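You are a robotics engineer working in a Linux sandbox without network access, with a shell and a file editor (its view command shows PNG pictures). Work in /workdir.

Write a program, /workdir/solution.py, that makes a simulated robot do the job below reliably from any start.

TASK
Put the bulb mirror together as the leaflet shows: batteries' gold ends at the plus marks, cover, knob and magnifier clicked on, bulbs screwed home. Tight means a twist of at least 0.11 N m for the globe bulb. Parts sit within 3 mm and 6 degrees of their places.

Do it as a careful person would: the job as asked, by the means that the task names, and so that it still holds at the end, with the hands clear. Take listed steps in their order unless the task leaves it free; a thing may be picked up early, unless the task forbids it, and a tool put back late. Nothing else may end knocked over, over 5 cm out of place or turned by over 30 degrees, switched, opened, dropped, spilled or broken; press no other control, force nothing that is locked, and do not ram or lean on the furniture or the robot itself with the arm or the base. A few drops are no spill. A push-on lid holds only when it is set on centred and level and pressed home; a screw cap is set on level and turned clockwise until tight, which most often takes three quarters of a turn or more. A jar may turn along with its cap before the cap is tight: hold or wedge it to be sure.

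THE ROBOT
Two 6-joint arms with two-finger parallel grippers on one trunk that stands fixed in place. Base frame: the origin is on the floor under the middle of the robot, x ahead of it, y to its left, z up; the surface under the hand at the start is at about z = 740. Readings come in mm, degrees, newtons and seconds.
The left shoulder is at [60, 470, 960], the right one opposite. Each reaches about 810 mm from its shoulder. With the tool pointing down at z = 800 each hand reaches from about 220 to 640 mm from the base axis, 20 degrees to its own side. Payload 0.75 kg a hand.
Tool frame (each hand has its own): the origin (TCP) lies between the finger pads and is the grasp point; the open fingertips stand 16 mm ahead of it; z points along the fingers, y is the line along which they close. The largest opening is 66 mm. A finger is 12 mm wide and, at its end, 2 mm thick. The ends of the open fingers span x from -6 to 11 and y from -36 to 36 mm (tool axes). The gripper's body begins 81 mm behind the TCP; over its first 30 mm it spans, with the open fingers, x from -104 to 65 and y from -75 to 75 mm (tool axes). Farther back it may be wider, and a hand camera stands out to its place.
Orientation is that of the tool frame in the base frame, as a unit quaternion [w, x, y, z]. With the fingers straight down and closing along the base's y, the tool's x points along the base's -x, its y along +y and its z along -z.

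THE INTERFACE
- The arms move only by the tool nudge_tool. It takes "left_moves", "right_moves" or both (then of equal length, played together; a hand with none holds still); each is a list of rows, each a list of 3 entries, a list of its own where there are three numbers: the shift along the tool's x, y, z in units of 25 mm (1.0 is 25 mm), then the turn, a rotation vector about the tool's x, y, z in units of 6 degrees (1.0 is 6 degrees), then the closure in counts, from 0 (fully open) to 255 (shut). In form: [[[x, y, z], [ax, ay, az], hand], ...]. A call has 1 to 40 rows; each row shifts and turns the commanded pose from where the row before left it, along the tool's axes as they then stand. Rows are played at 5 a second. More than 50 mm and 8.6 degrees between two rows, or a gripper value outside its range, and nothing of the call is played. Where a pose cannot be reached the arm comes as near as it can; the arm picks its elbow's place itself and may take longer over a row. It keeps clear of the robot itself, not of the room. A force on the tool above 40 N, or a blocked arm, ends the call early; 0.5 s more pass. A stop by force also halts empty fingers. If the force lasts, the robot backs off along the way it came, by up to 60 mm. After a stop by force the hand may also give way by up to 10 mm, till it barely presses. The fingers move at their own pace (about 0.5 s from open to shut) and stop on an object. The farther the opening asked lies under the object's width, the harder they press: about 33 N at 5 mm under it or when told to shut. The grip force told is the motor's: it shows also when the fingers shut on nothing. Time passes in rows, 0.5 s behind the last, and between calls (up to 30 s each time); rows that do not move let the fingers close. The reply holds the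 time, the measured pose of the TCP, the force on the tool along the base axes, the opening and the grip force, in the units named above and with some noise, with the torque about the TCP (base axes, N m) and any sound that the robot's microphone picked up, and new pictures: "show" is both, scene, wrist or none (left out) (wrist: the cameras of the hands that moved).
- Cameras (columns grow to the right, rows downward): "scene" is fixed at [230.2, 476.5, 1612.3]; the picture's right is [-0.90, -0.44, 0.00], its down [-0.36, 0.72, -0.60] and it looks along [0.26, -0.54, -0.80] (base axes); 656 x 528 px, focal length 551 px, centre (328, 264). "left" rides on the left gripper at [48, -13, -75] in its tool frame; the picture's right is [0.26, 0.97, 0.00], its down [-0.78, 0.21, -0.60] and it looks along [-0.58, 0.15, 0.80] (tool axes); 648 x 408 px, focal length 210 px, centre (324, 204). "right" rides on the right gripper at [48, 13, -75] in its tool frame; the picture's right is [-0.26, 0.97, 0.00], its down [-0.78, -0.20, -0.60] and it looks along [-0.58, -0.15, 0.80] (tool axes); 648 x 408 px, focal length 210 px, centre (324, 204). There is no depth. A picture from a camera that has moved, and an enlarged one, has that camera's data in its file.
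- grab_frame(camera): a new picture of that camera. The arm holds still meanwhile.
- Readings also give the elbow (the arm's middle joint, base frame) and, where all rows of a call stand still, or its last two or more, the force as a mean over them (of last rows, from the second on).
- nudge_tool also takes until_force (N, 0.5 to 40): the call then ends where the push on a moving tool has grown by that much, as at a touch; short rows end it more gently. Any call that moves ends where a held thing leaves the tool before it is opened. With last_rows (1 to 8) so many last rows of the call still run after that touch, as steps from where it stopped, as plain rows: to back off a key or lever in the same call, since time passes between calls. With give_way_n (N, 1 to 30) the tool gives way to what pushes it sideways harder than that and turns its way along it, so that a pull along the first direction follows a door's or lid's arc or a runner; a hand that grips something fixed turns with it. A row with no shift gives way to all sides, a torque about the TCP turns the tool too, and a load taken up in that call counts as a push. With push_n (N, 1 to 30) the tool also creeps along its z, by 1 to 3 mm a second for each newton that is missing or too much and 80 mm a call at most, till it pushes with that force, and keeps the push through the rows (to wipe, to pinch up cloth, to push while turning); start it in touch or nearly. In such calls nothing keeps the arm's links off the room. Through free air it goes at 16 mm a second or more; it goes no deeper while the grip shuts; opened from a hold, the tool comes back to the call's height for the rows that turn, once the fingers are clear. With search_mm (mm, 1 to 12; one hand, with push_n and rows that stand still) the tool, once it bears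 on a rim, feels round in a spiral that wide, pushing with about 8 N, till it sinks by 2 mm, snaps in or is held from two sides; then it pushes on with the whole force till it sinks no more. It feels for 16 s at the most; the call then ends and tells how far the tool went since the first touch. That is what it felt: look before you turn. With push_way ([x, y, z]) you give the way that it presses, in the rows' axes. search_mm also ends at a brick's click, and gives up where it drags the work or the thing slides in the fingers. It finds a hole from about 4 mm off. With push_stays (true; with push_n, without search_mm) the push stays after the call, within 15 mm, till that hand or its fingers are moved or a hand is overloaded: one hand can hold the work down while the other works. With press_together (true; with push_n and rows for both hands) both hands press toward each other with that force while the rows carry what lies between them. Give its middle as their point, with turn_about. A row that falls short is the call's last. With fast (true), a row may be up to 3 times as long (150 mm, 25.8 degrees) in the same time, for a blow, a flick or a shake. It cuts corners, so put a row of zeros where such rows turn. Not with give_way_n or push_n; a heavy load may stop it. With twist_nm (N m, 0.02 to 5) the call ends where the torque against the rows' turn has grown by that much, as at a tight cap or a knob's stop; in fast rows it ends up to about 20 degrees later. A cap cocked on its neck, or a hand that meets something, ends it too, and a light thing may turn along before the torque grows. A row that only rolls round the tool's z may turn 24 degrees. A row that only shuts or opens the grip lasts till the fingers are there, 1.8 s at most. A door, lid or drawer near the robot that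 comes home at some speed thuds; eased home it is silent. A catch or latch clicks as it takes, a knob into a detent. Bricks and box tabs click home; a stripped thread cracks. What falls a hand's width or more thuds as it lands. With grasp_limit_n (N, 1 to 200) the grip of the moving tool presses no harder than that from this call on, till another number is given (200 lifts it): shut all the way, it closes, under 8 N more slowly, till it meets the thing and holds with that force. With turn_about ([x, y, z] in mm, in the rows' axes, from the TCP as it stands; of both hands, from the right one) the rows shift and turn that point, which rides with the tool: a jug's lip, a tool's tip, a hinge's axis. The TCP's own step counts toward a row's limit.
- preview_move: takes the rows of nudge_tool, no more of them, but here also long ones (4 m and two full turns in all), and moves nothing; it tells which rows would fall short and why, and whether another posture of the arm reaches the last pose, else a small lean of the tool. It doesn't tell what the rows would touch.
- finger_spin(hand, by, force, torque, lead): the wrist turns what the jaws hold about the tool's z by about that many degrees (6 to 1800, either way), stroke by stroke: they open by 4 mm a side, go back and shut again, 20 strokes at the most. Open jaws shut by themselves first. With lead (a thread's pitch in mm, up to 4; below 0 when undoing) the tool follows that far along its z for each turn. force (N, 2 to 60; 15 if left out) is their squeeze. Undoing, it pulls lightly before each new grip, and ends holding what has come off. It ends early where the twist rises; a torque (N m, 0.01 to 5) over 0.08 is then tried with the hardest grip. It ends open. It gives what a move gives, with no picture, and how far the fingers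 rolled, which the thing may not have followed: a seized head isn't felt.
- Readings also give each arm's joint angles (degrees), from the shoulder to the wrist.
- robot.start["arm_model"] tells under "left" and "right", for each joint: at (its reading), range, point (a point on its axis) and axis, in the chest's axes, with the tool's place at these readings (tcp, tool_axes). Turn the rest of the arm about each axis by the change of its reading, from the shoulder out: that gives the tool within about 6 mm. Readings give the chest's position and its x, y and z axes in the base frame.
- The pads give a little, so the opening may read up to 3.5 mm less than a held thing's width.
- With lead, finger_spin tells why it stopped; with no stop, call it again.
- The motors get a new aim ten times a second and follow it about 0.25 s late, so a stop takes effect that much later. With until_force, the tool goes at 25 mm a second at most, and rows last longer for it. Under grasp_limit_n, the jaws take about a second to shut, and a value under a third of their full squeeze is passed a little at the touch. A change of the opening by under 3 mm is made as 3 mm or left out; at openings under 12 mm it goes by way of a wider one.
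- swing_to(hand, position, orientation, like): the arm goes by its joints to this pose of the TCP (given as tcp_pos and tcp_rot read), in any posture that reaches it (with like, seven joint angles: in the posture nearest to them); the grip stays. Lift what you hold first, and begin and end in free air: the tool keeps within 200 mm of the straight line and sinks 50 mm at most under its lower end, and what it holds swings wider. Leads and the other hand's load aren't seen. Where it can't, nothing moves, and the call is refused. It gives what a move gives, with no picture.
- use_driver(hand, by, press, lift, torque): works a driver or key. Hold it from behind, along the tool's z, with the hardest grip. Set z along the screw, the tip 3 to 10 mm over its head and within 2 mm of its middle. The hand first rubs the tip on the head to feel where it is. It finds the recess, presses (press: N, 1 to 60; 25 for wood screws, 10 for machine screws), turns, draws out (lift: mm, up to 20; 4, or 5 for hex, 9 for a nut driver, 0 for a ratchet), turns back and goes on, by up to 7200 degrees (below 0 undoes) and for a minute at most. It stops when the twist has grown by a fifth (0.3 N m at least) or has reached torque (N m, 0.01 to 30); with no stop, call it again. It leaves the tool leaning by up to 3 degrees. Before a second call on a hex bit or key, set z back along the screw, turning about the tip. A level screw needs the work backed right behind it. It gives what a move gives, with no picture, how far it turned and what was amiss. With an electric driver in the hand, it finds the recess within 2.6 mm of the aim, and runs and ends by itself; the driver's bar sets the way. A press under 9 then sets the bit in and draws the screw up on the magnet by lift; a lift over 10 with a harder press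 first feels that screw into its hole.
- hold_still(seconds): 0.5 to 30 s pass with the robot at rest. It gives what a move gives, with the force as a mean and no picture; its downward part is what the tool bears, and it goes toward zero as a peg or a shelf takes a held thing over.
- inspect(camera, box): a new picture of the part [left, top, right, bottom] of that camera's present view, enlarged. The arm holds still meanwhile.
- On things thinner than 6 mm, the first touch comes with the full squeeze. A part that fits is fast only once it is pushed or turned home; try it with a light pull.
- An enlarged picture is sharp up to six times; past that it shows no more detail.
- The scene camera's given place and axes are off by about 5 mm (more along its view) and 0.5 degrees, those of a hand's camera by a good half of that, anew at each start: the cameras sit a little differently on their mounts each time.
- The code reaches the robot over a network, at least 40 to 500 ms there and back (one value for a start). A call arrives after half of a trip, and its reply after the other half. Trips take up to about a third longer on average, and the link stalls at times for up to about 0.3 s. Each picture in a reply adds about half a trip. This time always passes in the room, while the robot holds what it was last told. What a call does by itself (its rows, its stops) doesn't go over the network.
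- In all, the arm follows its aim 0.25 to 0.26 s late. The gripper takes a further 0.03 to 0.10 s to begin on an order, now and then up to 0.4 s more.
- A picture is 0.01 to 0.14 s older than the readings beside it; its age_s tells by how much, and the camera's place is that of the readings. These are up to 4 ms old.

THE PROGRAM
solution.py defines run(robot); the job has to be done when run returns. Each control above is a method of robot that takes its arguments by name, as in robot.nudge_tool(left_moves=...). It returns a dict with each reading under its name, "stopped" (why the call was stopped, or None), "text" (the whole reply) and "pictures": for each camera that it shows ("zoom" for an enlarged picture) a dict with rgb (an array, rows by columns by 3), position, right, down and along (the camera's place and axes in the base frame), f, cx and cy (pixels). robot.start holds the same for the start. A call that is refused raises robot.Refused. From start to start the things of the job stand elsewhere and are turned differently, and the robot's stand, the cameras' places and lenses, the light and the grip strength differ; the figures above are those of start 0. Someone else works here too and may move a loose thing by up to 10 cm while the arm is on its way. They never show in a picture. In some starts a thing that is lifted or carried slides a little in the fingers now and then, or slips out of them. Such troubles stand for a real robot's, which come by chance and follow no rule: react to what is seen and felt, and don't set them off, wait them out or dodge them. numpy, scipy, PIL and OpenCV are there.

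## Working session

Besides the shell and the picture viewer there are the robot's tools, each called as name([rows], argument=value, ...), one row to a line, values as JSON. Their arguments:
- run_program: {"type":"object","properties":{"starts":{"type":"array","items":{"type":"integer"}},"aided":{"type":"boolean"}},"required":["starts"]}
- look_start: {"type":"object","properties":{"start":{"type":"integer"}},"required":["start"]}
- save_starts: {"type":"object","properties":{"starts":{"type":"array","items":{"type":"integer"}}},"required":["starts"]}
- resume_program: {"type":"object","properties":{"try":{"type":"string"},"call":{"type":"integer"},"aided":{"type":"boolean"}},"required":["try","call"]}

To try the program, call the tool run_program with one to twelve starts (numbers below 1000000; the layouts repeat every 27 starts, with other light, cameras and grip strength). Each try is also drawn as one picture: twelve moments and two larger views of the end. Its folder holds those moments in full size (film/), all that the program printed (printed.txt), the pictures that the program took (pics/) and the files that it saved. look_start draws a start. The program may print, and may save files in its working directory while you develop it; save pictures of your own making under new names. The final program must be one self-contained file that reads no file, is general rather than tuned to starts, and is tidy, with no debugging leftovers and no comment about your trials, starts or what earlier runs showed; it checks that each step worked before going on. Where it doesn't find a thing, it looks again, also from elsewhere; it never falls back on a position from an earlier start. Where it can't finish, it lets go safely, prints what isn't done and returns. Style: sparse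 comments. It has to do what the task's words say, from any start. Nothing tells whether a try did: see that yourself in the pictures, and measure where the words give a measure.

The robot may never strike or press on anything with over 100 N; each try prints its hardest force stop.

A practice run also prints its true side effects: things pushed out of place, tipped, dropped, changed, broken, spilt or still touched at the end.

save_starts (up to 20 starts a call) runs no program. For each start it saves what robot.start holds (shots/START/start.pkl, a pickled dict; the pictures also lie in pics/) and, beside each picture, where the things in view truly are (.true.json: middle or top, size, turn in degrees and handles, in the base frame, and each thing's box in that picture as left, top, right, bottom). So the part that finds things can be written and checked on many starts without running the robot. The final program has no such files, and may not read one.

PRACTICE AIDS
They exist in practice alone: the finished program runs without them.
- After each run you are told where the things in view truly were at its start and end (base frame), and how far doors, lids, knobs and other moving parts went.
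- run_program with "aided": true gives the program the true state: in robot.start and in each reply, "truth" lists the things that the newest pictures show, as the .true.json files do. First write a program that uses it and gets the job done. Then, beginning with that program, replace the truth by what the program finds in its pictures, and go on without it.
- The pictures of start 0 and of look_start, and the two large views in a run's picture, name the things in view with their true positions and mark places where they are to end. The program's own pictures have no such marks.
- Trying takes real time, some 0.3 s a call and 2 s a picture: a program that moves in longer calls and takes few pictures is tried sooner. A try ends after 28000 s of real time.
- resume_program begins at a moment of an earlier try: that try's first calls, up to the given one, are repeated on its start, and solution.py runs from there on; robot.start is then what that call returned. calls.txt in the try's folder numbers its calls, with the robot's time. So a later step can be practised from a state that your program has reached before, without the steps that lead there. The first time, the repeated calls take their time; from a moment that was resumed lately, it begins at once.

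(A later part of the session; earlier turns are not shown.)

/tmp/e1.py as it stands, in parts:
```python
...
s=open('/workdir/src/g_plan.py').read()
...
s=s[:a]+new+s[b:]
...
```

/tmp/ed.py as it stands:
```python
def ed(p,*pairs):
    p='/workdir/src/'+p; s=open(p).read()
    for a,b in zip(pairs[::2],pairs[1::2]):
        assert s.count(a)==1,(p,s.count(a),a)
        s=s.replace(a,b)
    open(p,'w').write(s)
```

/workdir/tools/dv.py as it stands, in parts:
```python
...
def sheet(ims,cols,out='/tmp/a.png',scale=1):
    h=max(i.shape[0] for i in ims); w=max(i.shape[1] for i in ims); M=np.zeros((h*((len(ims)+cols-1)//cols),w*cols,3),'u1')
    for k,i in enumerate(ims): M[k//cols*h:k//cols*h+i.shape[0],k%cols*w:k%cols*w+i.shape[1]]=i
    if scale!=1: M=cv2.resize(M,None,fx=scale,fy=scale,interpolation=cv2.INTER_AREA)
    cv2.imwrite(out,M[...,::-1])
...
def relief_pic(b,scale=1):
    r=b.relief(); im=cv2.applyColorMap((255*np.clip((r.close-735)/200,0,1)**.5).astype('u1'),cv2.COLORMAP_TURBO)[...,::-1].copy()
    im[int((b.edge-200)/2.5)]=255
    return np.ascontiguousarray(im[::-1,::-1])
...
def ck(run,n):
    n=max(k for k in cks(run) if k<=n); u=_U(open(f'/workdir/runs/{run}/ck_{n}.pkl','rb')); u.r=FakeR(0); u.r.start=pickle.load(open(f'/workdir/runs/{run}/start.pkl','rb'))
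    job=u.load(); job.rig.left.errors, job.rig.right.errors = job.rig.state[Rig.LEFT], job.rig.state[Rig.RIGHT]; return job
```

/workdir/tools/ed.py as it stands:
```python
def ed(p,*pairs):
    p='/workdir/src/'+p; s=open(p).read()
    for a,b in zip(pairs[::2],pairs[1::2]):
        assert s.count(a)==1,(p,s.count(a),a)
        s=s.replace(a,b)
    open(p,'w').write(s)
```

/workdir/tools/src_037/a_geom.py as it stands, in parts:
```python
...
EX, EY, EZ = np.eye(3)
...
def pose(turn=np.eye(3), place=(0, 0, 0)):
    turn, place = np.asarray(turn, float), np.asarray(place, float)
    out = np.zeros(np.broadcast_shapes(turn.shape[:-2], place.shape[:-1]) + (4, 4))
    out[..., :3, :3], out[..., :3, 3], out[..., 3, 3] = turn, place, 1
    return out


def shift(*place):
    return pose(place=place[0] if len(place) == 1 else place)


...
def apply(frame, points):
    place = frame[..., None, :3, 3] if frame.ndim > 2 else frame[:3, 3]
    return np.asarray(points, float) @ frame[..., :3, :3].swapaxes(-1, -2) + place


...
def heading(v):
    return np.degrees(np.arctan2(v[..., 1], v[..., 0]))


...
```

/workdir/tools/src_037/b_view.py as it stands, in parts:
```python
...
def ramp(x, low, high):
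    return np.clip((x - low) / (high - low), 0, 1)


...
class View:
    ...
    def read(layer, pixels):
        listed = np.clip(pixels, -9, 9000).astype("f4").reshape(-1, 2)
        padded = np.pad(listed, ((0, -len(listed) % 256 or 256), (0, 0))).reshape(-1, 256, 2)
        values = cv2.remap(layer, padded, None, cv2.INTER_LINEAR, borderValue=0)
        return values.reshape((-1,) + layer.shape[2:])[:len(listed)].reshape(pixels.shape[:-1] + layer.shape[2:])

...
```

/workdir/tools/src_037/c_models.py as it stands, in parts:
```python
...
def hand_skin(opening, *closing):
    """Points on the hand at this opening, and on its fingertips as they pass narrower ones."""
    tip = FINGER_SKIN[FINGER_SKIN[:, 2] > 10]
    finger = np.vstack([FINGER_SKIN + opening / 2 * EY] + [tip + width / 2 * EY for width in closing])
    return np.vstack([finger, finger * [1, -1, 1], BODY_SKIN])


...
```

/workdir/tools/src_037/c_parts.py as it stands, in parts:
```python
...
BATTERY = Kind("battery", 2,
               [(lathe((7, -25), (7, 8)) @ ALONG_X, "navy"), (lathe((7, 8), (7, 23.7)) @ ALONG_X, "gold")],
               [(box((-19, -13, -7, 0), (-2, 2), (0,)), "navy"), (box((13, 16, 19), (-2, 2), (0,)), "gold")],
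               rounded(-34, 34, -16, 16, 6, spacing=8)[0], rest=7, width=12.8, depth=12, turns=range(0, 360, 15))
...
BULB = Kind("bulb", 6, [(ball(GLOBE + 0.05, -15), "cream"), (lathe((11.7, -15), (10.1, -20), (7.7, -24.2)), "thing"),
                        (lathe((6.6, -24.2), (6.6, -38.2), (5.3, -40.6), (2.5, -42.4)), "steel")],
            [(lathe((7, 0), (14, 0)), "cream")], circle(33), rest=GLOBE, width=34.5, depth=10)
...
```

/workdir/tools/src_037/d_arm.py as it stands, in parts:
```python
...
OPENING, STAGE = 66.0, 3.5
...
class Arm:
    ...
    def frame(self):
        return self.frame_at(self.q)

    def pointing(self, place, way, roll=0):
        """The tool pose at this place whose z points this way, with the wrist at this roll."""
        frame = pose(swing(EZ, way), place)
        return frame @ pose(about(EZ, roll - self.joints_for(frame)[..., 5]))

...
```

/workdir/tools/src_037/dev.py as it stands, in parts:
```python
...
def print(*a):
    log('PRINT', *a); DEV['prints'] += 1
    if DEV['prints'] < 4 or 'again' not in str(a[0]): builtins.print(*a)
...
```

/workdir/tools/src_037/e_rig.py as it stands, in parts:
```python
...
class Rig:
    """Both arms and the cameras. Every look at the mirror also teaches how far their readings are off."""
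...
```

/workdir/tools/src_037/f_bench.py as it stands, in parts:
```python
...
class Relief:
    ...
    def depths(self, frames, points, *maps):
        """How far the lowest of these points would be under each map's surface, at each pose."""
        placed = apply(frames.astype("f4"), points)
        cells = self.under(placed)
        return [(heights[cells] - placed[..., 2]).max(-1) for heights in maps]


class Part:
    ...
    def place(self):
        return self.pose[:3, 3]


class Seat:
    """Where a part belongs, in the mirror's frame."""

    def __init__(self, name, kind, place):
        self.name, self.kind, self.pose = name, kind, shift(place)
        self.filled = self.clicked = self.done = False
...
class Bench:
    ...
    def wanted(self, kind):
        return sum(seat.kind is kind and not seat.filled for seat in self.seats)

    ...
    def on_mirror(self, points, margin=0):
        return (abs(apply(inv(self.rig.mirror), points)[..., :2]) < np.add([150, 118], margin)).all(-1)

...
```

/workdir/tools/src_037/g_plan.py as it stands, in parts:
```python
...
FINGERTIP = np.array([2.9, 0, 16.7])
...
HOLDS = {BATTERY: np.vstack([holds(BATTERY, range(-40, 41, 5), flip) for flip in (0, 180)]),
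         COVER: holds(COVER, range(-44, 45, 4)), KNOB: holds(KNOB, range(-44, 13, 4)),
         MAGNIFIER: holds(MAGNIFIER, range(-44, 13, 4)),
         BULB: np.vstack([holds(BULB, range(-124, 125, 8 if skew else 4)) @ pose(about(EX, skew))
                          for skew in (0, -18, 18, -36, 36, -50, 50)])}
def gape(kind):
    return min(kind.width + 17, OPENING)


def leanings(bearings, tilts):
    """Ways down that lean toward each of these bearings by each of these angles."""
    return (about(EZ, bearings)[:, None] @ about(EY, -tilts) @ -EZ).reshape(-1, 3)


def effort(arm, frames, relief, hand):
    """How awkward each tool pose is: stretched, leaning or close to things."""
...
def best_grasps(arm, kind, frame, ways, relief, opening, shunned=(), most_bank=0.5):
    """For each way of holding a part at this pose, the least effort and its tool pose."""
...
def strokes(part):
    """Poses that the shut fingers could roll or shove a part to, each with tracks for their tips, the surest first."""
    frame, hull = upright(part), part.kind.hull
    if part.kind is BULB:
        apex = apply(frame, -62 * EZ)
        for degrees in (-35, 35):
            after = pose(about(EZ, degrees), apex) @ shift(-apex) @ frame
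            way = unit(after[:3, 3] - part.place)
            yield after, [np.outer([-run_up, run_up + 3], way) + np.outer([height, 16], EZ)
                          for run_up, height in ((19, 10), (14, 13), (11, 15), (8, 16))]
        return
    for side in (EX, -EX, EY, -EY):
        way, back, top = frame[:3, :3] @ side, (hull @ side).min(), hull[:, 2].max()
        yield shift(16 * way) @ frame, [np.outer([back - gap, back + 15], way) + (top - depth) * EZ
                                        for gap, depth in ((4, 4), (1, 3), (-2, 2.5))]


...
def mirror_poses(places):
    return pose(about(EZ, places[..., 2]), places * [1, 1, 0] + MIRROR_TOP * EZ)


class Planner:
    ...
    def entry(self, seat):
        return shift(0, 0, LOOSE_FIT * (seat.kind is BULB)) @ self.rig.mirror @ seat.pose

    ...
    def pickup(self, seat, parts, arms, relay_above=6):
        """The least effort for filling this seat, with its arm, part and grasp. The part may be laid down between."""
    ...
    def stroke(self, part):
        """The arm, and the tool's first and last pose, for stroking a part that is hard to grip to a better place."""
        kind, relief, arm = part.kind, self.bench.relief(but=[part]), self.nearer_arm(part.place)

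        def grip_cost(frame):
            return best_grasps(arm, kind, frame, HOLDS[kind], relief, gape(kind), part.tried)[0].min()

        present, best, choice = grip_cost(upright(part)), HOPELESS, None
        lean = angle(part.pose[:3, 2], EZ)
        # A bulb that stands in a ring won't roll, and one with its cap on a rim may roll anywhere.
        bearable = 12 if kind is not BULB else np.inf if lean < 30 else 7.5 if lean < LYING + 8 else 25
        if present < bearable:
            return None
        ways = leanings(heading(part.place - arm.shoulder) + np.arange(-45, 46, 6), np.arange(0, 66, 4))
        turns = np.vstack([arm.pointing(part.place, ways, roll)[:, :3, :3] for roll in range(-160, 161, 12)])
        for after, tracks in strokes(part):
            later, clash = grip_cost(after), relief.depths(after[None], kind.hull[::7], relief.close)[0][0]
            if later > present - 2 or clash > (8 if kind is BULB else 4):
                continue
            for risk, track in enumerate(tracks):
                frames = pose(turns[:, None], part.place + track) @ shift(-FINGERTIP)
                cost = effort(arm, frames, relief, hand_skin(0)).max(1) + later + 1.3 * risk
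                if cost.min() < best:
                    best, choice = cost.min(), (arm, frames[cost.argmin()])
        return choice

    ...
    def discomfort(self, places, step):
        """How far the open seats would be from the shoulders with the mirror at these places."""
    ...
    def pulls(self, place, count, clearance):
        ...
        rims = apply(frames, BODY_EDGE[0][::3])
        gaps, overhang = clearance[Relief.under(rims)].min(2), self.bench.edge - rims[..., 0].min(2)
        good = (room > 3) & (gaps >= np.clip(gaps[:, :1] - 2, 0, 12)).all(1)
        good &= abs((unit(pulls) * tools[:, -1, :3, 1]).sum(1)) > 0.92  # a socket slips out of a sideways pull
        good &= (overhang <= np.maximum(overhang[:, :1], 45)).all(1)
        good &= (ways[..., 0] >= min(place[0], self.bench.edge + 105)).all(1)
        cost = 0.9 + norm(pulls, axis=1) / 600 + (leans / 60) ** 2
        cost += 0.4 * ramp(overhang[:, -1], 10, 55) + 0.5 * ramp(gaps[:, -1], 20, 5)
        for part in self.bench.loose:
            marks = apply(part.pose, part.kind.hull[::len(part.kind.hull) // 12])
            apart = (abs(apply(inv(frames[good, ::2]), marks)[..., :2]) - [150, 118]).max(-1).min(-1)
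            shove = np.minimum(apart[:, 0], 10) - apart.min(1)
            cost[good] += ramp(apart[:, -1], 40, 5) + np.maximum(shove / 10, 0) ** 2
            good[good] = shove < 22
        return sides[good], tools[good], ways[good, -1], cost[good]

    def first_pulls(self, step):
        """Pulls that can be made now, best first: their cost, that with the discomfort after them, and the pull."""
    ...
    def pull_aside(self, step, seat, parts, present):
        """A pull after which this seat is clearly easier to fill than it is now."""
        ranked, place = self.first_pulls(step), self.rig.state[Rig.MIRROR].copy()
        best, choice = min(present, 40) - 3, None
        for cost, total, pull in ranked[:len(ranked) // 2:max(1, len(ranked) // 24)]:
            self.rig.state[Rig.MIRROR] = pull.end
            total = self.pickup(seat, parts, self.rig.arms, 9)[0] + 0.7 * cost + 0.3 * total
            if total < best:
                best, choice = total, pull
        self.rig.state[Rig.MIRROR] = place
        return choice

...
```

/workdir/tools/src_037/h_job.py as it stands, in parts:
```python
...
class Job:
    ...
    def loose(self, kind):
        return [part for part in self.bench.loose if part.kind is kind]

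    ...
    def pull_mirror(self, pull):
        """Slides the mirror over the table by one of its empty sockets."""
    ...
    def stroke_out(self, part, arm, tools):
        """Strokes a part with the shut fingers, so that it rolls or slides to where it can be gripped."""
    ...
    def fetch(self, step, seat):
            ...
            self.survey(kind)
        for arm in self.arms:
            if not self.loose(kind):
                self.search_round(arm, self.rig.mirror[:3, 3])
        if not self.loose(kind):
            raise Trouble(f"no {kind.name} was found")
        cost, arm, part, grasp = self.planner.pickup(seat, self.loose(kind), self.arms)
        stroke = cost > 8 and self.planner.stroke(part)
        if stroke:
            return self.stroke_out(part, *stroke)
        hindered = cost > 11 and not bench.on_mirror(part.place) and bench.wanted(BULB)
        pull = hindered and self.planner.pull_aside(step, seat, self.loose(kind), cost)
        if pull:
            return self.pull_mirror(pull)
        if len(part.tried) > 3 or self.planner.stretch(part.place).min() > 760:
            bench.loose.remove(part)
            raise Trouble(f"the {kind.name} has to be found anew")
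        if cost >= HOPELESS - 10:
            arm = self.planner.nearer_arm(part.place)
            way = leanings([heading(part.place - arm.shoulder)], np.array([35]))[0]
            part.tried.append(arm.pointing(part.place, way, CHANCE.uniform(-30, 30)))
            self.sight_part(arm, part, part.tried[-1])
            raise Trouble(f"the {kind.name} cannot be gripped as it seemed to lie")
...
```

```bash
cd /workdir && cat > /tmp/t1.py <<'EOF'
exec(open('/workdir/tools/dv.py').read())
ims=[]
for run,n in (('037_start67',108),('037_start67',137),('037_start67',161)):
  job=ck(run,n)
  b=job.bench; part=job.loose(BATTERY)[0]; part.tried=[]
  arm=job.rig.left
  relief=b.relief(but=[part]); print(n, part.place, b.trays[-1].round().tolist(), [round(best_grasps(arm,BATTERY,part.pose,HOLDS[BATTERY],relief,g)[0].min(),1) for g in (30,26,22.4,20)])
  ways = leanings(heading(part.place - arm.shoulder) + np.arange(-45, 46, 6), np.arange(0, 66, 4))
  turns = np.vstack([arm.pointing(part.place, ways, roll)[:, :3, :3] for roll in range(-160, 161, 12)])
  for after,tr in strokes(part):
    print('  ',after[:3,3]-part.place, [round(float(best_grasps(arm,BATTERY,after,HOLDS[BATTERY],relief,g)[0].min()),1) for g in (30,22.4)], round(relief.depths(after[None], BATTERY.hull[::7], relief.close)[0][0],1),
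      [round(float(effort(arm,pose(turns[:, None], part.place + track) @ shift(-FINGERTIP),relief,hand_skin(0)).max(1).min()),1) for track in tr])
  ims.append(relief_pic(b)[60:220,170:330])
sheet(ims,3,scale=2.4)
EOF
python /tmp/t1.py; sed -n '/^def hand_skin/,/^def /p;/^FINGER/p' src/c_models.py
```

```text
108 [556.25  86.47 747.12] [[708.0, 105.0], [446.0, 114.0], [453.0, 324.0], [715.0, 314.0]] [np.float64(99.0), np.float64(99.0), np.float64(11.5), np.float64(6.6)]
   [15.99  0.52  0.  ] [99.0, 7.1] -0.1 [1.0, 1.0, 1.0]
   [-15.99  -0.52  -0.  ] [99.0, 99.0] -0.1 [1.0, 0.9, 0.9]
   [-0.52 15.99 -0.  ] [99.0, 99.0] 8.9 [2.6, 1.2, 1.1]
   [  0.52 -15.99   0.  ] [99.0, 99.0] 25.9 [1.2, 1.2, 1.2]
137 [556.64  85.65 746.48] [[710.0, 107.0], [448.0, 111.0], [451.0, 322.0], [714.0, 317.0]] [np.float64(99.0), np.float64(10.4), np.float64(5.3), np.float64(5.1)]
   [15.99  0.51 -0.  ] [12.1, 5.3] 0.5 [1.0, 1.0, 1.0]
   [-15.99  -0.51   0.  ] [99.0, 8.9] 0.5 [0.7, 0.6, 0.5]
   [-0.51 15.99 -0.  ] [99.0, 99.0] 9.5 [1.2, 1.1, 1.1]
   [  0.51 -15.99   0.  ] [99.0, 99.0] 26.5 [1.2, 1.1, 1.1]
161 [569.88  94.6  746.27] [[710.0, 107.0], [448.0, 111.0], [451.0, 322.0], [714.0, 318.0]] [np.float64(99.0), np.float64(99.0), np.float64(99.0), np.float64(99.0)]
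   [16.   -0.25 -0.  ] [99.0, 99.0] 0.7 [0.9, 0.8, 0.7]
   [-16.     0.25   0.  ] [99.0, 99.0] 0.7 [1.2, 1.0, 1.0]
   [ 0.25 16.   -0.  ] [8.2, 8.2] 13.2 [2.5, 2.2, 2.0]
   [ -0.25 -16.     0.  ] [99.0, 99.0] 0.7 [7.2, 2.2, 1.4]
FINGER_EDGES = [((15.2, 17.4, -19.1), (8.3, 3.5, 14.2), 24), ((5.4, 0.05, 16.7), (0.5, 0.05, 16.7), 5),
FINGER_PIECES = [np.array([(7.9, 0, 16.7), (7.9, 2.8, 16.7), (-2, 0, 16.7), (-2, 2.8, 16.7),
FINGER_SKIN = np.vstack([
def hand_skin(opening, *closing):
    """Points on the hand at this opening, and on its fingertips as they pass narrower ones."""
    tip = FINGER_SKIN[FINGER_SKIN[:, 2] > 10]
    finger = np.vstack([FINGER_SKIN + opening / 2 * EY] + [tip + width / 2 * EY for width in closing])
    return np.vstack([finger, finger * [1, -1, 1], BODY_SKIN])


def finger_edges(width):
```

View /tmp/a.png

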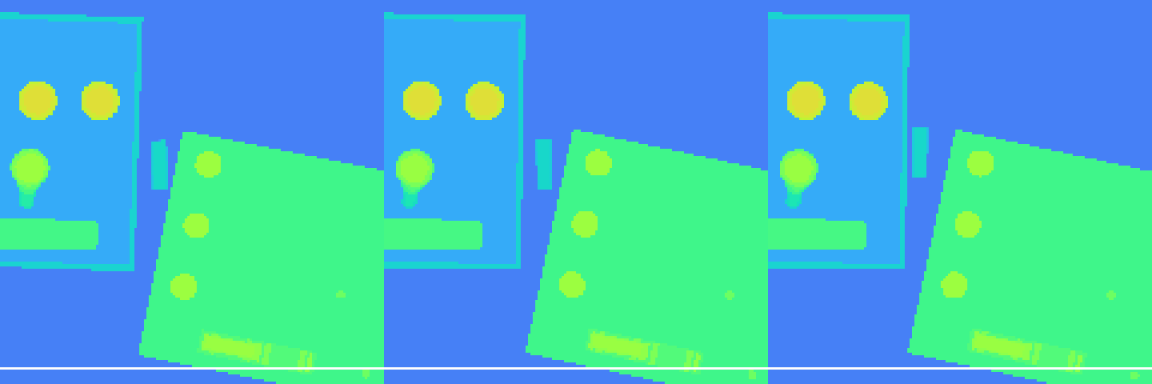

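```bash
cd /workdir && cat > /tmp/e3.py <<'EOF'
exec(open('/workdir/tools/ed.py').read())
ed('g_plan.py','''    return min(kind.width + 17, OPENING)''','''    return min(kind.width + 17, 1.8 * kind.width, OPENING)''',
'''    for side in (EX, -EX, EY, -EY):
        way, back, top = frame[:3, :3] @ side, (hull @ side).min(), hull[:, 2].max()
        yield shift(16 * way) @ frame, [np.outer([back - gap, back + 15], way) + (top - depth) * EZ
                                        for gap, depth in ((4, 4), (1, 3), (-2, 2.5))]
''','''    for side, far in ((EY, 16), (-EY, 16), (EX, 28), (-EX, 28)):
        way, back, top = frame[:3, :3] @ side, (hull @ side).min(), hull[:, 2].max()
        yield shift(far * way) @ frame, [np.outer([back - gap, back + far], way) + (top - depth) * EZ
                                         for gap, depth in ((4, 4), (1, 3), (-2, 2.5))]
''',
'''        for part in self.bench.loose:
            marks = apply(part.pose, part.kind.hull[::len(part.kind.hull) // 12])
            apart = (abs(apply(inv(frames[good, ::2]), marks)[..., :2]) - [150, 118]).max(-1).min(-1)
''','''        for part in self.bench.loose:
            apart = part.gap_to(frames[good, ::2])
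''',
'''        """A pull after which this seat is clearly easier to fill than it is now."""
        ranked, place = self.first_pulls(step), self.rig.state[Rig.MIRROR].copy()
        best, choice = min(present, 40) - 3, None
''','''        """A pull after which this seat is clearly easier to fill, or a part that can't be gripped has more room."""
        def hardship(cost):
            return min(cost, 30 + 15 * ramp(max(part.gap_to(self.rig.mirror) for part in parts), 50, 10))

        ranked, place = self.first_pulls(step), self.rig.state[Rig.MIRROR].copy()
        best, choice = hardship(present) - 3, None
''',
'''total = self.pickup(seat, parts, self.rig.arms, 9)[0] + 0.7''','''total = hardship(self.pickup(seat, parts, self.rig.arms, 9)[0]) + 0.7''')
ed('f_bench.py','''        return self.pose[:3, 3]

''','''        return self.pose[:3, 3]

    def gap_to(self, mirrors):
        """How far the part lies from the mirror at each of these poses."""
        marks = apply(self.pose, self.kind.hull[::len(self.kind.hull) // 12])
        return (abs(apply(inv(mirrors), marks)[..., :2]) - [150, 118]).max(-1).min(-1)

''')
ed('h_job.py','''        if stroke:
            return self.stroke_out(part, *stroke)
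        hindered = cost > 11 and not bench.on_mirror(part.place) and bench.wanted(BULB)
        pull = hindered and self.planner.pull_aside(step, seat, self.loose(kind), cost)
        if pull:
            return self.pull_mirror(pull)
''','''        hindered = cost > 11 and not bench.on_mirror(part.place) and (not stroke or part.gap_to(self.rig.mirror) < 40)
        pull = hindered and bench.wanted(BULB) and self.planner.pull_aside(step, seat, self.loose(kind), cost)
        if pull:
            return self.pull_mirror(pull)
        if stroke:
            return self.stroke_out(part, *stroke)
''')
EOF
python /tmp/e3.py; python tools/lint.py; grep -n '.\{121,\}' src/[a-h]_*.py; grep -n "gape(" src/[a-h]_*.py | cut -c1-150
cat > /tmp/t1.py <<'EOF'
exec(open('/workdir/tools/dv.py').read())
for run,n in (('037_start67',108),('037_start67',137),('037_start67',161),('033_start40',129)):
  job=ck(run,n)
  b=job.bench; part=job.loose(BATTERY)[0]; part.tried=[]; step=b.steps[0]; seat=[s for s in step if not s.done][0]
  cost=job.planner.pickup(seat,[part],job.arms)[0]
  t=time.time(); st=job.planner.stroke(part); pull=job.planner.pull_aside(step,seat,[part],cost)
  print(n,'cost %.1f gap %.0f'%(cost,part.gap_to(job.rig.mirror)),'stroke',st and apply(st[1],FINGERTIP[None])[:,0].round()-part.place.round(),'pull',pull and (pull.end, part.gap_to(mirror_poses(pull.end))), time.time()-t)
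EOF
python /tmp/t1.py
```

```text
unused ['run']
undefined {'namedtuple'}
src/g_plan.py:32:def gape(kind):
src/g_plan.py:144:        reach = {arm: np.array([best_grasps(arm, kind, spot, HOLDS[kind], relief, gape(kind), most_bank=0.2)[0]
src/g_plan.py:159:                cost, frames = best_grasps(arm, kind, upright(part), HOLDS[kind], around, gape(kind), part.tried)
src/g_plan.py:174:        relief, points = self.bench.relief(but=[part]), hand_skin(gape(part.kind), part.kind.width + 8, part.kind.width)
src/g_plan.py:183:            return best_grasps(arm, kind, frame, HOLDS[kind], relief, gape(kind), part.tried)[0].min()
src/g_plan.py:208:        costs, frames = zip(*[best_grasps(arm, kind, spot, arm.load.pose[None], relief, gape(kind)) for spot in spots])
src/g_plan.py:277:        points = hand_skin(gape(KNOB))
src/h_job.py:208:        arm.grip(gape(KNOB))
src/h_job.py:220:        arm.grip(gape(KNOB))
src/h_job.py:272:        arm.grip(gape(kind))
src/h_job.py:289:        arm.let_go(gape(load.kind))
108 cost 16.1 gap 7 stroke [[-29.   0.   3.]
 [  3.   1.   3.]] pull (array([445.67, -80.33, -97.34]), np.float64(19.578444425101367)) 5.2375969886779785
137 cost 6.3 gap 11 stroke None pull None 2.705338954925537
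161 cost 99.5 gap 22 stroke None pull None 5.832526922225952
129 cost 99.6 gap 31 stroke [[27.  2.  3.]
 [-5.  0.  3.]] pull None 6.524326801300049
```

```bash
cd /workdir && cat > /tmp/t1.py <<'EOF'
exec(open('/workdir/tools/dv.py').read())
for run,n in (('037_start67',108),('037_start67',161),('033_start40',129)):
  job=ck(run,n)
  b=job.bench; part=job.loose(BATTERY)[0]; part.tried=[]; step=b.steps[0]; seat=[s for s in step if not s.done][0]
  ranked=job.planner.first_pulls(step); print(n,len(ranked),job.rig.state[42:], job.planner.discomfort(job.rig.state[None,42:],step))
  g=np.array([part.gap_to(mirror_poses(p.end)) for c,t,p in ranked]); T=np.array([t for c,t,p in ranked])
  print(' gaps', g[:len(g)//2:max(1,len(g)//24)].round(), T[:len(g)//2:max(1,len(g)//24)].round(1))
  for k in np.where(g>35)[0][:4]: print('  far',k,g[k].round(),T[k].round(1),ranked[k][2].end)
  arm=job.rig.left; relief=b.relief(but=[part])
  ways = leanings(heading(part.place - arm.shoulder) + np.arange(-45, 46, 6), np.arange(0, 66, 4))
  turns = np.vstack([arm.pointing(part.place, ways, roll)[:, :3, :3] for roll in range(-160, 161, 12)])
  for after,tr in strokes(part):
    print('  ',(after[:3,3]-part.place).round(), round(float(best_grasps(arm,BATTERY,after,HOLDS[BATTERY],relief,gape(BATTERY))[0].min()),1), round(relief.depths(after[None], BATTERY.hull[::7], relief.close)[0][0],1),
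      [round(float(effort(arm,pose(turns[:, None], part.place + track) @ shift(-FINGERTIP),relief,hand_skin(0)).max(1).min()),1) for track in tr])
EOF
python /tmp/t1.py
```

```text
108 275 [ 444.84  -62.84 -101.31] [3.57]
 gaps [ 6.  6.  8. -3. -0. -0.  5.  9. -4.  5. 14.  7. 18.] [5.6 5.8 5.9 6.1 6.2 6.3 6.4 6.5 6.8 7.5 7.9 8.3 8.5]
  far 139 65.0 8.7 [ 449.18 -143.62  -85.99]
  far 145 64.0 8.9 [ 456.76 -149.27  -82.93]
  far 147 61.0 8.9 [ 450.73 -138.48  -86.17]
  far 156 57.0 9.2 [ 451.68 -134.03  -86.45]
   [-1. 16. -0.] 99.0 8.9 [2.6, 1.2, 1.1]
   [  1. -16.   0.] 99.0 25.9 [1.4, 1.4, 1.4]
   [28.  1.  0.] 7.0 -0.1 [1.1, 1.1, 1.1]
   [-28.  -1.  -0.] 99.0 23.8 [1.0, 1.0, 1.0]
161 238 [ 444.65  -65.73 -102.07] [4.18]
 gaps [ 8.  3. 22. 12. 16. 18. 19. 11. 21. 17. 27. 15. 28. 19.] [5.2 5.7 5.9 5.9 6.  6.1 6.3 6.4 6.7 7.  7.4 7.7 8.1 8.3]
  far 130 40.0 8.6 [448.55 -93.15 -94.97]
  far 140 48.0 9.2 [ 448.04 -104.11  -93.17]
  far 143 37.0 9.2 [459.23 -99.15 -90.03]
  far 144 64.0 9.2 [ 458.87 -140.49  -84.07]
   [ 0. 16. -0.] 8.2 13.2 [2.9, 2.5, 2.4]
   [ -0. -16.   0.] 99.0 0.7 [7.2, 2.2, 1.4]
   [28. -0. -0.] 99.0 0.7 [1.0, 0.9, 0.8]
   [-28.   0.   0.] 99.0 0.7 [1.2, 1.1, 1.0]
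129 233 [ 474.11 -108.    -58.66] [6.88]
 gaps [32. 32. 30. 33. 28. 34. 25. 28. 24. 25. 15. 11. 26.] [8.4 8.4 8.5 8.5 8.6 8.6 8.6 8.7 8.7 8.8 8.9 8.9 9. ]
  far 50 35.0 8.6 [ 478.89 -118.09  -57.61]
  far 167 36.0 9.6 [ 492.04 -114.97  -51.88]
  far 194 37.0 10.8 [ 497.57 -114.34  -49.57]
  far 230 36.0 16.4 [ 519.44 -106.39  -39.97]
   [-1. 16. -0.] 7.8 13.0 [2.3, 1.9, 1.8]
   [  1. -16.   0.] 1.8 0.5 [4.1, 1.9, 0.7]
   [28.  2. -0.] 99.0 0.5 [0.8, 0.7, 0.7]
   [-28.  -2.   0.] 2.6 0.5 [1.0, 0.9, 0.8]
```

```bash
cd /workdir && cat > /tmp/e4.py <<'EOF'
exec(open('/workdir/tools/ed.py').read())
ed('g_plan.py','''            cost[good] += ramp(apart[:, -1], 40, 5) + np.maximum(shove / 10, 0) ** 2
''','''            cost[good] += 19 / part.kind.rest * ramp(apart[:, -1], 40, 5) + np.maximum(shove / 10, 0) ** 2
''',
'''            for risk, track in enumerate(tracks):
                frames = pose(turns[:, None], part.place + track) @ shift(-FINGERTIP)
                cost = effort(arm, frames, relief, hand_skin(0)).max(1) + later + 1.3 * risk
''','''            for risk, track in enumerate(tracks):
                frames = pose(turns[:, None], part.place + track) @ shift(-FINGERTIP)
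                cost = effort(arm, frames, relief, hand_skin(0)).max(1) + later + 1.3 * risk
                cost += norm(after[:3, 3] - part.place) / 3
''',
'''        def hardship(cost):
            return min(cost, 30 + 15 * ramp(max(part.gap_to(self.rig.mirror) for part in parts), 50, 10))

        ranked, place = self.first_pulls(step), self.rig.state[Rig.MIRROR].copy()
        best, choice = hardship(present) - 3, None
        for cost, total, pull in ranked[:len(ranked) // 2:max(1, len(ranked) // 24)]:
            self.rig.state[Rig.MIRROR] = pull.end
            total = hardship(self.pickup(seat, parts, self.rig.arms, 9)[0]) + 0.7 * cost + 0.3 * total
''','''        def crowding(place):
            return ramp(max(part.gap_to(mirror_poses(place)) for part in parts), 50, 10)

        ranked, place = self.first_pulls(step), self.rig.state[Rig.MIRROR].copy()
        roomy = sorted(ranked, key=lambda entry: entry[1] + 10 * crowding(entry[2].end))
        best, choice = min(present, 30 + 20 * crowding(place)) - 3, None
        for cost, total, pull in ranked[:len(ranked) // 2:max(1, len(ranked) // 24)] + roomy[:4]:
            self.rig.state[Rig.MIRROR] = pull.end
            later = min(self.pickup(seat, parts, self.rig.arms, 9)[0], 30 + 20 * crowding(pull.end))
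            total = later + 0.7 * cost + 0.3 * total
''')
EOF
python /tmp/e4.py; python tools/lint.py; grep -n '.\{121,\}' src/[a-h]_*.py
cat > /tmp/t1.py <<'EOF'
exec(open('/workdir/tools/dv.py').read())
for run,n in (('037_start67',108),('037_start67',137),('037_start67',161),('033_start40',129)):
  job=ck(run,n)
  b=job.bench; part=job.loose(BATTERY)[0]; part.tried=[]; step=b.steps[0]; seat=[s for s in step if not s.done][0]
  cost=job.planner.pickup(seat,[part],job.arms)[0]
  t=time.time(); st=job.planner.stroke(part); pull=job.planner.pull_aside(step,seat,[part],cost)
  print(n,'cost %.1f gap %.0f'%(cost,part.gap_to(job.rig.mirror)),'stroke',st and (apply(st[1],FINGERTIP[None])[:,0].round()-part.place.round()).tolist(),'pull',pull and (pull.end, part.gap_to(mirror_poses(pull.end))), round(time.time()-t))
EOF
python /tmp/t1.py; ./build.sh dev 'resume=("037_start67",161), stop=lambda job: all(s.done for s in job.bench.steps[0])'
```

```text
unused ['run']
undefined {'namedtuple'}
108 cost 16.1 gap 7 stroke [[-29.0, 0.0, 3.0], [3.0, 1.0, 3.0]] pull (array([ 451.78, -108.09,  -90.2 ]), np.float64(37.976398206200884)) 5
137 cost 6.3 gap 11 stroke None pull None 3
161 cost 99.5 gap 22 stroke None pull (array([ 448.02, -136.82,  -88.05]), np.float64(69.91382642229865)) 7
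129 cost 99.6 gap 31 stroke [[-1.0, 8.0, 4.0], [0.0, -9.0, 4.0]] pull None 8
```

resume_program(try="037_start67", call=161, aided=true)

```text
start 67: the program ran to its end; ended at 480 s after 65 calls; force stops 0; side effects: none; picture: runs/038_start67/film.png
truly, at the start (base frame, mm): bulb mirror middle [618.0, -102.0, 762.0], turned -80.0 degrees; battery middle [556.0, 90.0, 747.0], turned 2.0 degrees; battery middle [531.0, 172.0, 752.0], turned -91.0 degrees; battery cover middle [482.0, 218.0, 756.0], turned -91.0 degrees; dimmer knob middle [505.0, -360.0, 753.0], turned -86.0 degrees; round magnifier middle [478.0, -456.0, 755.0], turned 177.0 degrees; globe bulb middle [540.0, 226.0, 760.0], turned -113.0 degrees; globe bulb middle [622.0, 217.0, 775.0], turned -91.0 degrees; globe bulb middle [621.0, 152.0, 775.0], turned -91.0 degrees; globe bulb middle [575.0, -333.0, 760.0], turned -82.0 degrees; globe bulb middle [614.0, -403.0, 775.0], turned -86.0 degrees; globe bulb middle [558.0, -568.0, 755.0], turned -82.0 degrees; battery tray middle [577.0, 217.0, 749.0], turned -91.0 degrees
truly, at the end (base frame, mm): bulb mirror middle [458.0, -137.0, 762.0], turned -82.0 degrees; battery middle [367.0, -148.0, 777.0], turned -83.0 degrees; battery middle [359.0, -92.0, 777.0], turned -83.0 degrees; battery cover middle [482.0, 218.0, 756.0], turned -91.0 degrees; dimmer knob middle [505.0, -360.0, 753.0], turned -86.0 degrees; round magnifier middle [478.0, -456.0, 755.0], turned 177.0 degrees; globe bulb middle [540.0, 226.0, 760.0], turned -114.0 degrees; globe bulb middle [622.0, 217.0, 775.0], turned -91.0 degrees; globe bulb middle [621.0, 152.0, 775.0], turned -91.0 degrees; globe bulb middle [575.0, -333.0, 760.0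], turned -82.0 degrees; globe bulb middle [614.0, -403.0, 775.0], turned -86.0 degrees; globe bulb middle [558.0, -568.0, 755.0], turned -82.0 degrees; bulb tray middle [569.0, -406.0, 749.0], turned -86.0 degrees; battery tray middle [577.0, 217.0, 749.0], turned -91.0 degrees
```

```bash
cd /workdir; grep -v " mirror [lr]" runs/038_start67/log.txt | sed 's/bu([-0-9,]*)//g' | cut -c1-130 | head -30; for r in 50 51 55 70 71 85 101; do echo == $r; grep "PRINT" runs/037_start$r/log.txt | cut -c1-90; done
```

```text
[161 0] FETCH battery 1
[161 0] pickup battery 1 cost 99.5 right [569.9 94.6 746.3] tilt 0 q [48. 89. 178. 2. 87. -131.]
[161 0] PULL_MIRROR [460.7 -137. -83.9]
[170 387] settle x4 z 787.0 elbow 92 tilt 0 off [-0.3 -0.3 -0.2] F [0.6 2. 2.3] w 43.8
[175 396] FETCH battery 1
[175 396] pickup battery 1 cost 99.6 right [569.9 94.6 746.3] tilt 0 q [48. 89. 178. 2. 87. -131.]
[175 396] STROKE_OUT left 
[178 406] loose  co(483,215)  ba(570,96)  kn(503,-363)  ma(476,-461)  
[179 406] fit battery share 0.99 hits 110 change [-0. -0. 0.3 -0.5 -0.3 0.9] true-est [-1.8 3.4 0.2] tilt 11/0
[185 413] settle x4 z 760.8 elbow 128 tilt 24 off [0.6 -0.2 1.1] F [0.3 -1.4 1.8] w 0.0
[188 416] lower x3 z 750.8 elbow 128 tilt 24 off [1.1 1.2 2.4] F [-1.5 0.6 3.6] w 0.0
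[190 420] SEARCH_ROUND left 
[192 425] loose  co(483,215)  ba(570,74)  kn(503,-363)  ma(476,-461)  
[192 425] loose  co(483,215)  ba(570,74)  kn(503,-363)  ma(476,-461)  
[192 425] FETCH battery 1
[192 425] pickup battery 1 cost 3.7 left [569.6 73.8 746.9] tilt 40 q [-47. 70. 129. 50. 41. 97.]
[195 441] loose  co(483,215)  ba(570,74)  kn(503,-363)  ma(476,-461)  
[196 441] fit battery share 1.00 hits 122 change [0. -0.1 0.1 -0.3 -0.1 0.8] true-est [-2. 4.1 0.1] tilt 136/0
[196 441] pickup battery 1 cost 3.7 left [570. 73.9 746.9] tilt 40 q [-47. 71. 129. 50. 42. 97.]
[203 449] settle x4 z 755.9 elbow 130 tilt 40 off [0.3 -0.4 -0.4] F [-4.8 5. 1.9] w 23.4
[206 452] fit battery held share 0.91 hits 84 change [-0.1 -1. 0. 0.9 0. 0.3] true-est [-1.3 4. -0.2] tilt 134/1
[206 452] INSERT left battery 1
[209 462] fit battery held share 0.85 hits 78 change [-0.1 -0.7 0.4 0.2 0.1 -0.3] true-est [-0.2 3.8 0.6] tilt 134/1
[214 468] settle x4 z 791.0 elbow 140 tilt 38 off [0.2 -0.5 0.6] F [1.6 -2.2 1.5] w 12.8
[217 470] lower x3 z 776.0 elbow 140 tilt 38 off [0.8 -0.3 10. ] F [-4.5 11.5 7.2] w 12.8
[218 471] bear5 from 10.0 off [-0.7 1. 5.2] F [1.7 -4.6 1.8] w 13.0
[219 472] bear5s from 5.2 off [-0.5 1.1 3.9] F [1.2 -6.7 5.5] w 13.0
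[220 472] text: nudge_tool heard: snap
[220 472] bear13s from 3.9 off [-1. 1.9 -0.1] F [-1.7 -1.1 13.2] w 13.0
[223 476] PRESS_HOME battery 1
== 50
[742 1336] PRINT the bulb is not where it was; trying again
[823 1474] PRINT The bulb mirror is put together.
== 51
[148 303] PRINT battery 1 does not sit right; trying again
[162 332] PRINT the right hand missed its grip; trying again
[165 340] PRINT the battery lies otherwise than it seemed; trying again
[168 345] PRINT the battery lies otherwise than it seemed; trying again
[171 348] PRINT the battery lies otherwise than it seemed; trying again
[171 348] PRINT the battery has to be found anew; trying again
[174 353] PRINT the battery lies otherwise than it seemed; trying again
[177 357] PRINT the battery lies otherwise than it seemed; trying again
[180 362] PRINT the battery lies otherwise than it seemed; trying again
[183 367] PRINT the battery lies otherwise than it seemed; trying again
[183 367] PRINT the battery has to be found anew; trying again
[186 371] PRINT the battery lies otherwise than it seemed; trying again
[189 375] PRINT the battery lies otherwise than it seemed; trying again
[192 380] PRINT the battery lies otherwise than it seemed; trying again
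[195 385] PRINT the battery lies otherwise than it seemed; trying again
[195 385] PRINT the battery has to be found anew; trying again
[526 853] PRINT left bulb 3 did not enter; trying again
[843 1376] PRINT The bulb mirror is put together.
== 55
[474 797] PRINT the bulb is not where it was; trying again
[672 1138] PRINT the bulb has been moved; trying again
[694 1187] PRINT the bulb has been moved; trying again
[884 1537] PRINT The bulb mirror is put together.
== 70
[215 416] PRINT the magnifier has been moved; trying again
[592 1091] PRINT the bulb has been moved; trying again
[737 1361] PRINT right bulb 1 did not enter; trying again
[801 1477] PRINT The bulb mirror is put together.
== 71
[768 1307] PRINT the bulb lies otherwise than it seemed; trying again
[812 1403] PRINT right bulb 3 did not enter; trying again
[878 1520] PRINT The bulb mirror is put together.
== 85
[691 1288] PRINT the bulb lies otherwise than it seemed; trying again
[796 1504] PRINT The bulb mirror is put together.
== 101
[82 250] PRINT the battery has been moved; trying again
[819 1551] PRINT The bulb mirror is put together.
```

```bash
cd /workdir && awk -F'[][ ]' '$2>=118 && $2<=225' runs/037_start51/log.txt | grep -v " mirror [lr]\|FETCH" | sed 's/\(bu\|co\|kn\|ma\)([-0-9,]*)//g' | cut -c1-125 | head -75
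```

```text
[118 272] fit battery held share 0.88 hits 58 change [-0. 2.1 0.1 -0.1 -0.2 0.8] true-est [-1.4 -0.1 -0.7] tilt 6/2
[123 278] settle x4 z 791.0 elbow 130 tilt 17 off [0.2 0. 0. ] F [-2.5 5.6 1. ] w 13.0
[125 280] lower x2 z 776.0 elbow 129 tilt 17 off [0. -0.9 11.2] F [-2.2 6.7 6.2] w 13.0
[126 280] bear5 from 11.2 off [-0.2 1. 6.3] F [-0.8 1.4 6.3] w 13.0
[127 281] bear5s from 6.3 off [-0.1 0.9 5.5] F [0.4 -4.1 12. ] w 13.0
[128 282] bear13s from 5.5 off [-0.1 0.9 5. ] F [-0.2 -7.4 19.8] w 13.0
[131 286] PRESS_HOME battery 1
[137 291] settle x4 z 791.0 elbow 129 tilt 17 off [-0.1 -0.5 1. ] F [0.8 -0.7 0.8] w 0.0
[139 293] lower x2 z 783.0 elbow 129 tilt 17 off [0.4 -1.2 5.8] F [-1. 5.5 10. ] w 0.0
[140 294] bear10 from 5.8 off [0.6 -1.2 5.7] F [2.8 -4.4 16.5] w 0.0
[141 295] bear16 from 5.7 off [0.5 -1. 5.7] F [2.9 -6.5 21.8] w 0.0
[142 296] bear21 from 5.7 off [0.5 -0.9 5.7] F [4.5 -8.3 27.1] w 0.0
[143 297] bear25 from 5.7 off [-0.4 -1. 5.5] F [2.3 -4. 24.9] w 0.0
[144 298] bear29 from 5.5 off [-0.3 -0.9 5.4] F [4.3 -8.6 32.2] w 0.0
[148 303] fit battery share 0.80 hits 94 change [0. -9.2 -0.8 -4.1 -0.8 7.8] true-est [-1.2 -4.1 -4.8] tilt 17/9
[148 303] PRINT battery 1 does not sit right; trying again
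[148 303] pickup battery 1 cost -5.4 right [312.2 -67.9 785.8] tilt 0 q [56. 47. 103. 5. 56. -31.]
[151 315] loose   ba(314,-49) ba(314,-71)       
[152 315] fit battery share 0.61 hits 44 change [-0. -2.3 2. -0.9 0.6 8.1] true-est [-2. -22. -0.] tilt 17/2
[152 315] pickup battery 1 cost 10.8 right [313. -50. 781.] tilt 15 q [53. 43. 93. 19. 38. 135.]
[159 329] settle x4 z 792.8 elbow 93 tilt 15 off [-1. 0.4 -0.2] F [0.5 1.6 1.5] w 29.4
[162 332] PRINT the right hand missed its grip; trying again
[162 332] pickup battery 1 cost 1.3 right [313. -50. 781.] tilt 15 q [54. 44. 94. 19. 39. -44.]
[164 340] loose   ba(314,-67) ba(313,-50)       
[165 340] fit battery share 0.76 hits 59 change [0. -0.8 0.2 -0.8 0.4 -0.2] true-est [-1.6 -21.2 0.2] tilt 17/3
[165 340] pickup battery 1 cost 12.9 right [312.6 -50.8 780.8] tilt 21 q [56. 41. 86. 16. 25. -43.]
[165 340] PRINT the battery lies otherwise than it seemed; trying again
[165 340] pickup battery 1 cost 1.7 right [312.6 -50.8 780.8] tilt 21 q [64. 62. 127. -10. 81. -18.]
[167 345] loose   ba(314,-67) ba(313,-51)       
[168 345] fit battery share 0.49 hits 41 change [0. 2.7 -0.9 2.4 0.9 2.2] true-est [-0.8 -23.5 -2.1] tilt 17/0
[168 345] pickup battery 1 cost 11.4 right [311.8 -48.5 783.1] tilt 17 q [57. 41. 89. 7. 31. 148.]
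[168 345] PRINT the battery lies otherwise than it seemed; trying again
[168 345] pickup battery 1 cost 1.5 right [311.8 -48.5 783.1] tilt 20 q [61. 64. 133. -3. 87. -24.]
[170 348] loose   ba(314,-67) ba(312,-49)       
[171 348] fit battery share 0.70 hits 58 change [-0. -0.8 0.9 0.4 -1. -0.7] true-est [-1.8 -23.8 -1.4] tilt 17/1
[171 348] pickup battery 1 cost 12.8 right [312.8 -48.2 782.4] tilt 20 q [53. 43. 91. 26. 34. -52.]
[171 348] PRINT the battery lies otherwise than it seemed; trying again
[171 348] pickup battery 1 cost 3.1 right [312.8 -48.2 782.4] tilt 20 q [61. 64. 133. -4. 87. -25.]
[171 348] PRINT the battery has to be found anew; trying again
[171 348] pickup battery 1 cost -1.2 right [314.1 -66.9 773.2] tilt 0 q [56. 49. 104. 5. 55. -32.]
[173 353] loose  ba(313,-49)  ba(312,-69)       
[174 353] fit battery share 0.73 hits 59 change [-0. -0.6 0.9 -0.5 -0.4 8.1] true-est [-2.2 -22.2 0.3] tilt 17/1
[174 353] pickup battery 1 cost 99.8 right [313.2 -49.8 780.7] tilt 40 q [46. 41. 76. 88. 26. 62.]
[174 353] PRINT the battery lies otherwise than it seemed; trying again
[174 353] pickup battery 1 cost 1.1 right [313.2 -49.8 780.7] tilt 20 q [52. 43. 90. 27. 34. -53.]
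[176 357] loose  ba(313,-50)  ba(314,-66)        
[177 357] fit battery share 0.67 hits 44 change [-0. -0.5 -0.9 -1.1 0.4 0.4] true-est [-1.8 -21.1 -0.1] tilt 17/1
[177 357] pickup battery 1 cost 100.2 right [312.8 -50.9 781.1] tilt 15 q [54. 44. 94. 19. 39. -44.]
[177 357] PRINT the battery lies otherwise than it seemed; trying again
[177 357] pickup battery 1 cost 1.9 right [312.8 -50.9 781.1] tilt 20 q [61. 64. 132. -4. 86. -25.]
[179 362] loose  ba(313,-51)  ba(313,-73)        
[180 362] fit battery share 0.57 hits 46 change [-0. 0.3 -0. 2.3 0.1 1.5] true-est [-1.7 -23.4 -1.7] tilt 17/1
[180 362] pickup battery 1 cost 99.3 right [312.7 -48.6 782.7] tilt 40 q [47. 41. 76. 89. 26. 63.]
[180 362] PRINT the battery lies otherwise than it seemed; trying again
[180 362] pickup battery 1 cost 0.7 right [312.7 -48.6 782.7] tilt 20 q [53. 42. 90. 26. 34. -52.]
[182 367] loose  ba(313,-49)  ba(314,-65)        
[183 367] fit battery share 0.62 hits 42 change [-0. 3.2 -0. -2. -0.1 -0.6] true-est [-1.8 -21.4 -1. ] tilt 17/2
[183 367] pickup battery 1 cost 11.5 right [312.8 -50.6 782. ] tilt 25 q [62. 69. 140. -5. 94. -25.]
[183 367] PRINT the battery lies otherwise than it seemed; trying again
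[183 367] pickup battery 1 cost 1.9 right [312.8 -50.6 782. ] tilt 20 q [52. 42. 90. 27. 33. -52.]
[183 367] PRINT the battery has to be found anew; trying again
[183 367] pickup battery 1 cost -1.2 right [314. -65.5 773.2] tilt 0 q [56. 49. 104. 5. 55. -34.]
[185 371] loose   ba(313,-49) ba(313,-69)        
[186 371] fit battery share 0.73 hits 58 change [-0. -1.1 0.7 -0.8 -0.6 7.7] true-est [-2.4 -22.3 0.4] tilt 17/1
[186 371] pickup battery 1 cost 100.2 right [313.4 -49.7 780.6] tilt 40 q [46. 41. 76. 88. 26. 62.]
[186 371] PRINT the battery lies otherwise than it seemed; trying again
[186 371] pickup battery 1 cost 1.5 right [313.4 -49.7 780.6] tilt 20 q [52. 43. 90. 27. 34. -53.]
[188 375] loose   ba(313,-50) ba(313,-65)        
[189 375] fit battery share 0.66 hits 45 change [-0. 1.7 -0.1 -1.2 0.4 1.3] true-est [-2. -21. -0.8] tilt 17/1
[189 375] pickup battery 1 cost 98.7 right [313. -51. 781.8] tilt 20 q [52. 42. 90. 27. 34. -53.]
[189 375] PRINT the battery lies otherwise than it seemed; trying again
[189 375] pickup battery 1 cost -0.2 right [313. -51. 781.8] tilt 20 q [61. 64. 132. -4. 86. -25.]
[191 380] loose   ba(313,-51) ba(314,-73)        
[192 380] fit battery share 0.55 hits 48 change [-0. -3.6 -1.5 2.5 0.2 0.7] true-est [-1.8 -23.6 -1.5] tilt 17/3
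[192 380] pickup battery 1 cost 99.4 right [312.8 -48.4 782.5] tilt 40 q [47. 41. 76. 90. 25. 63.]
```

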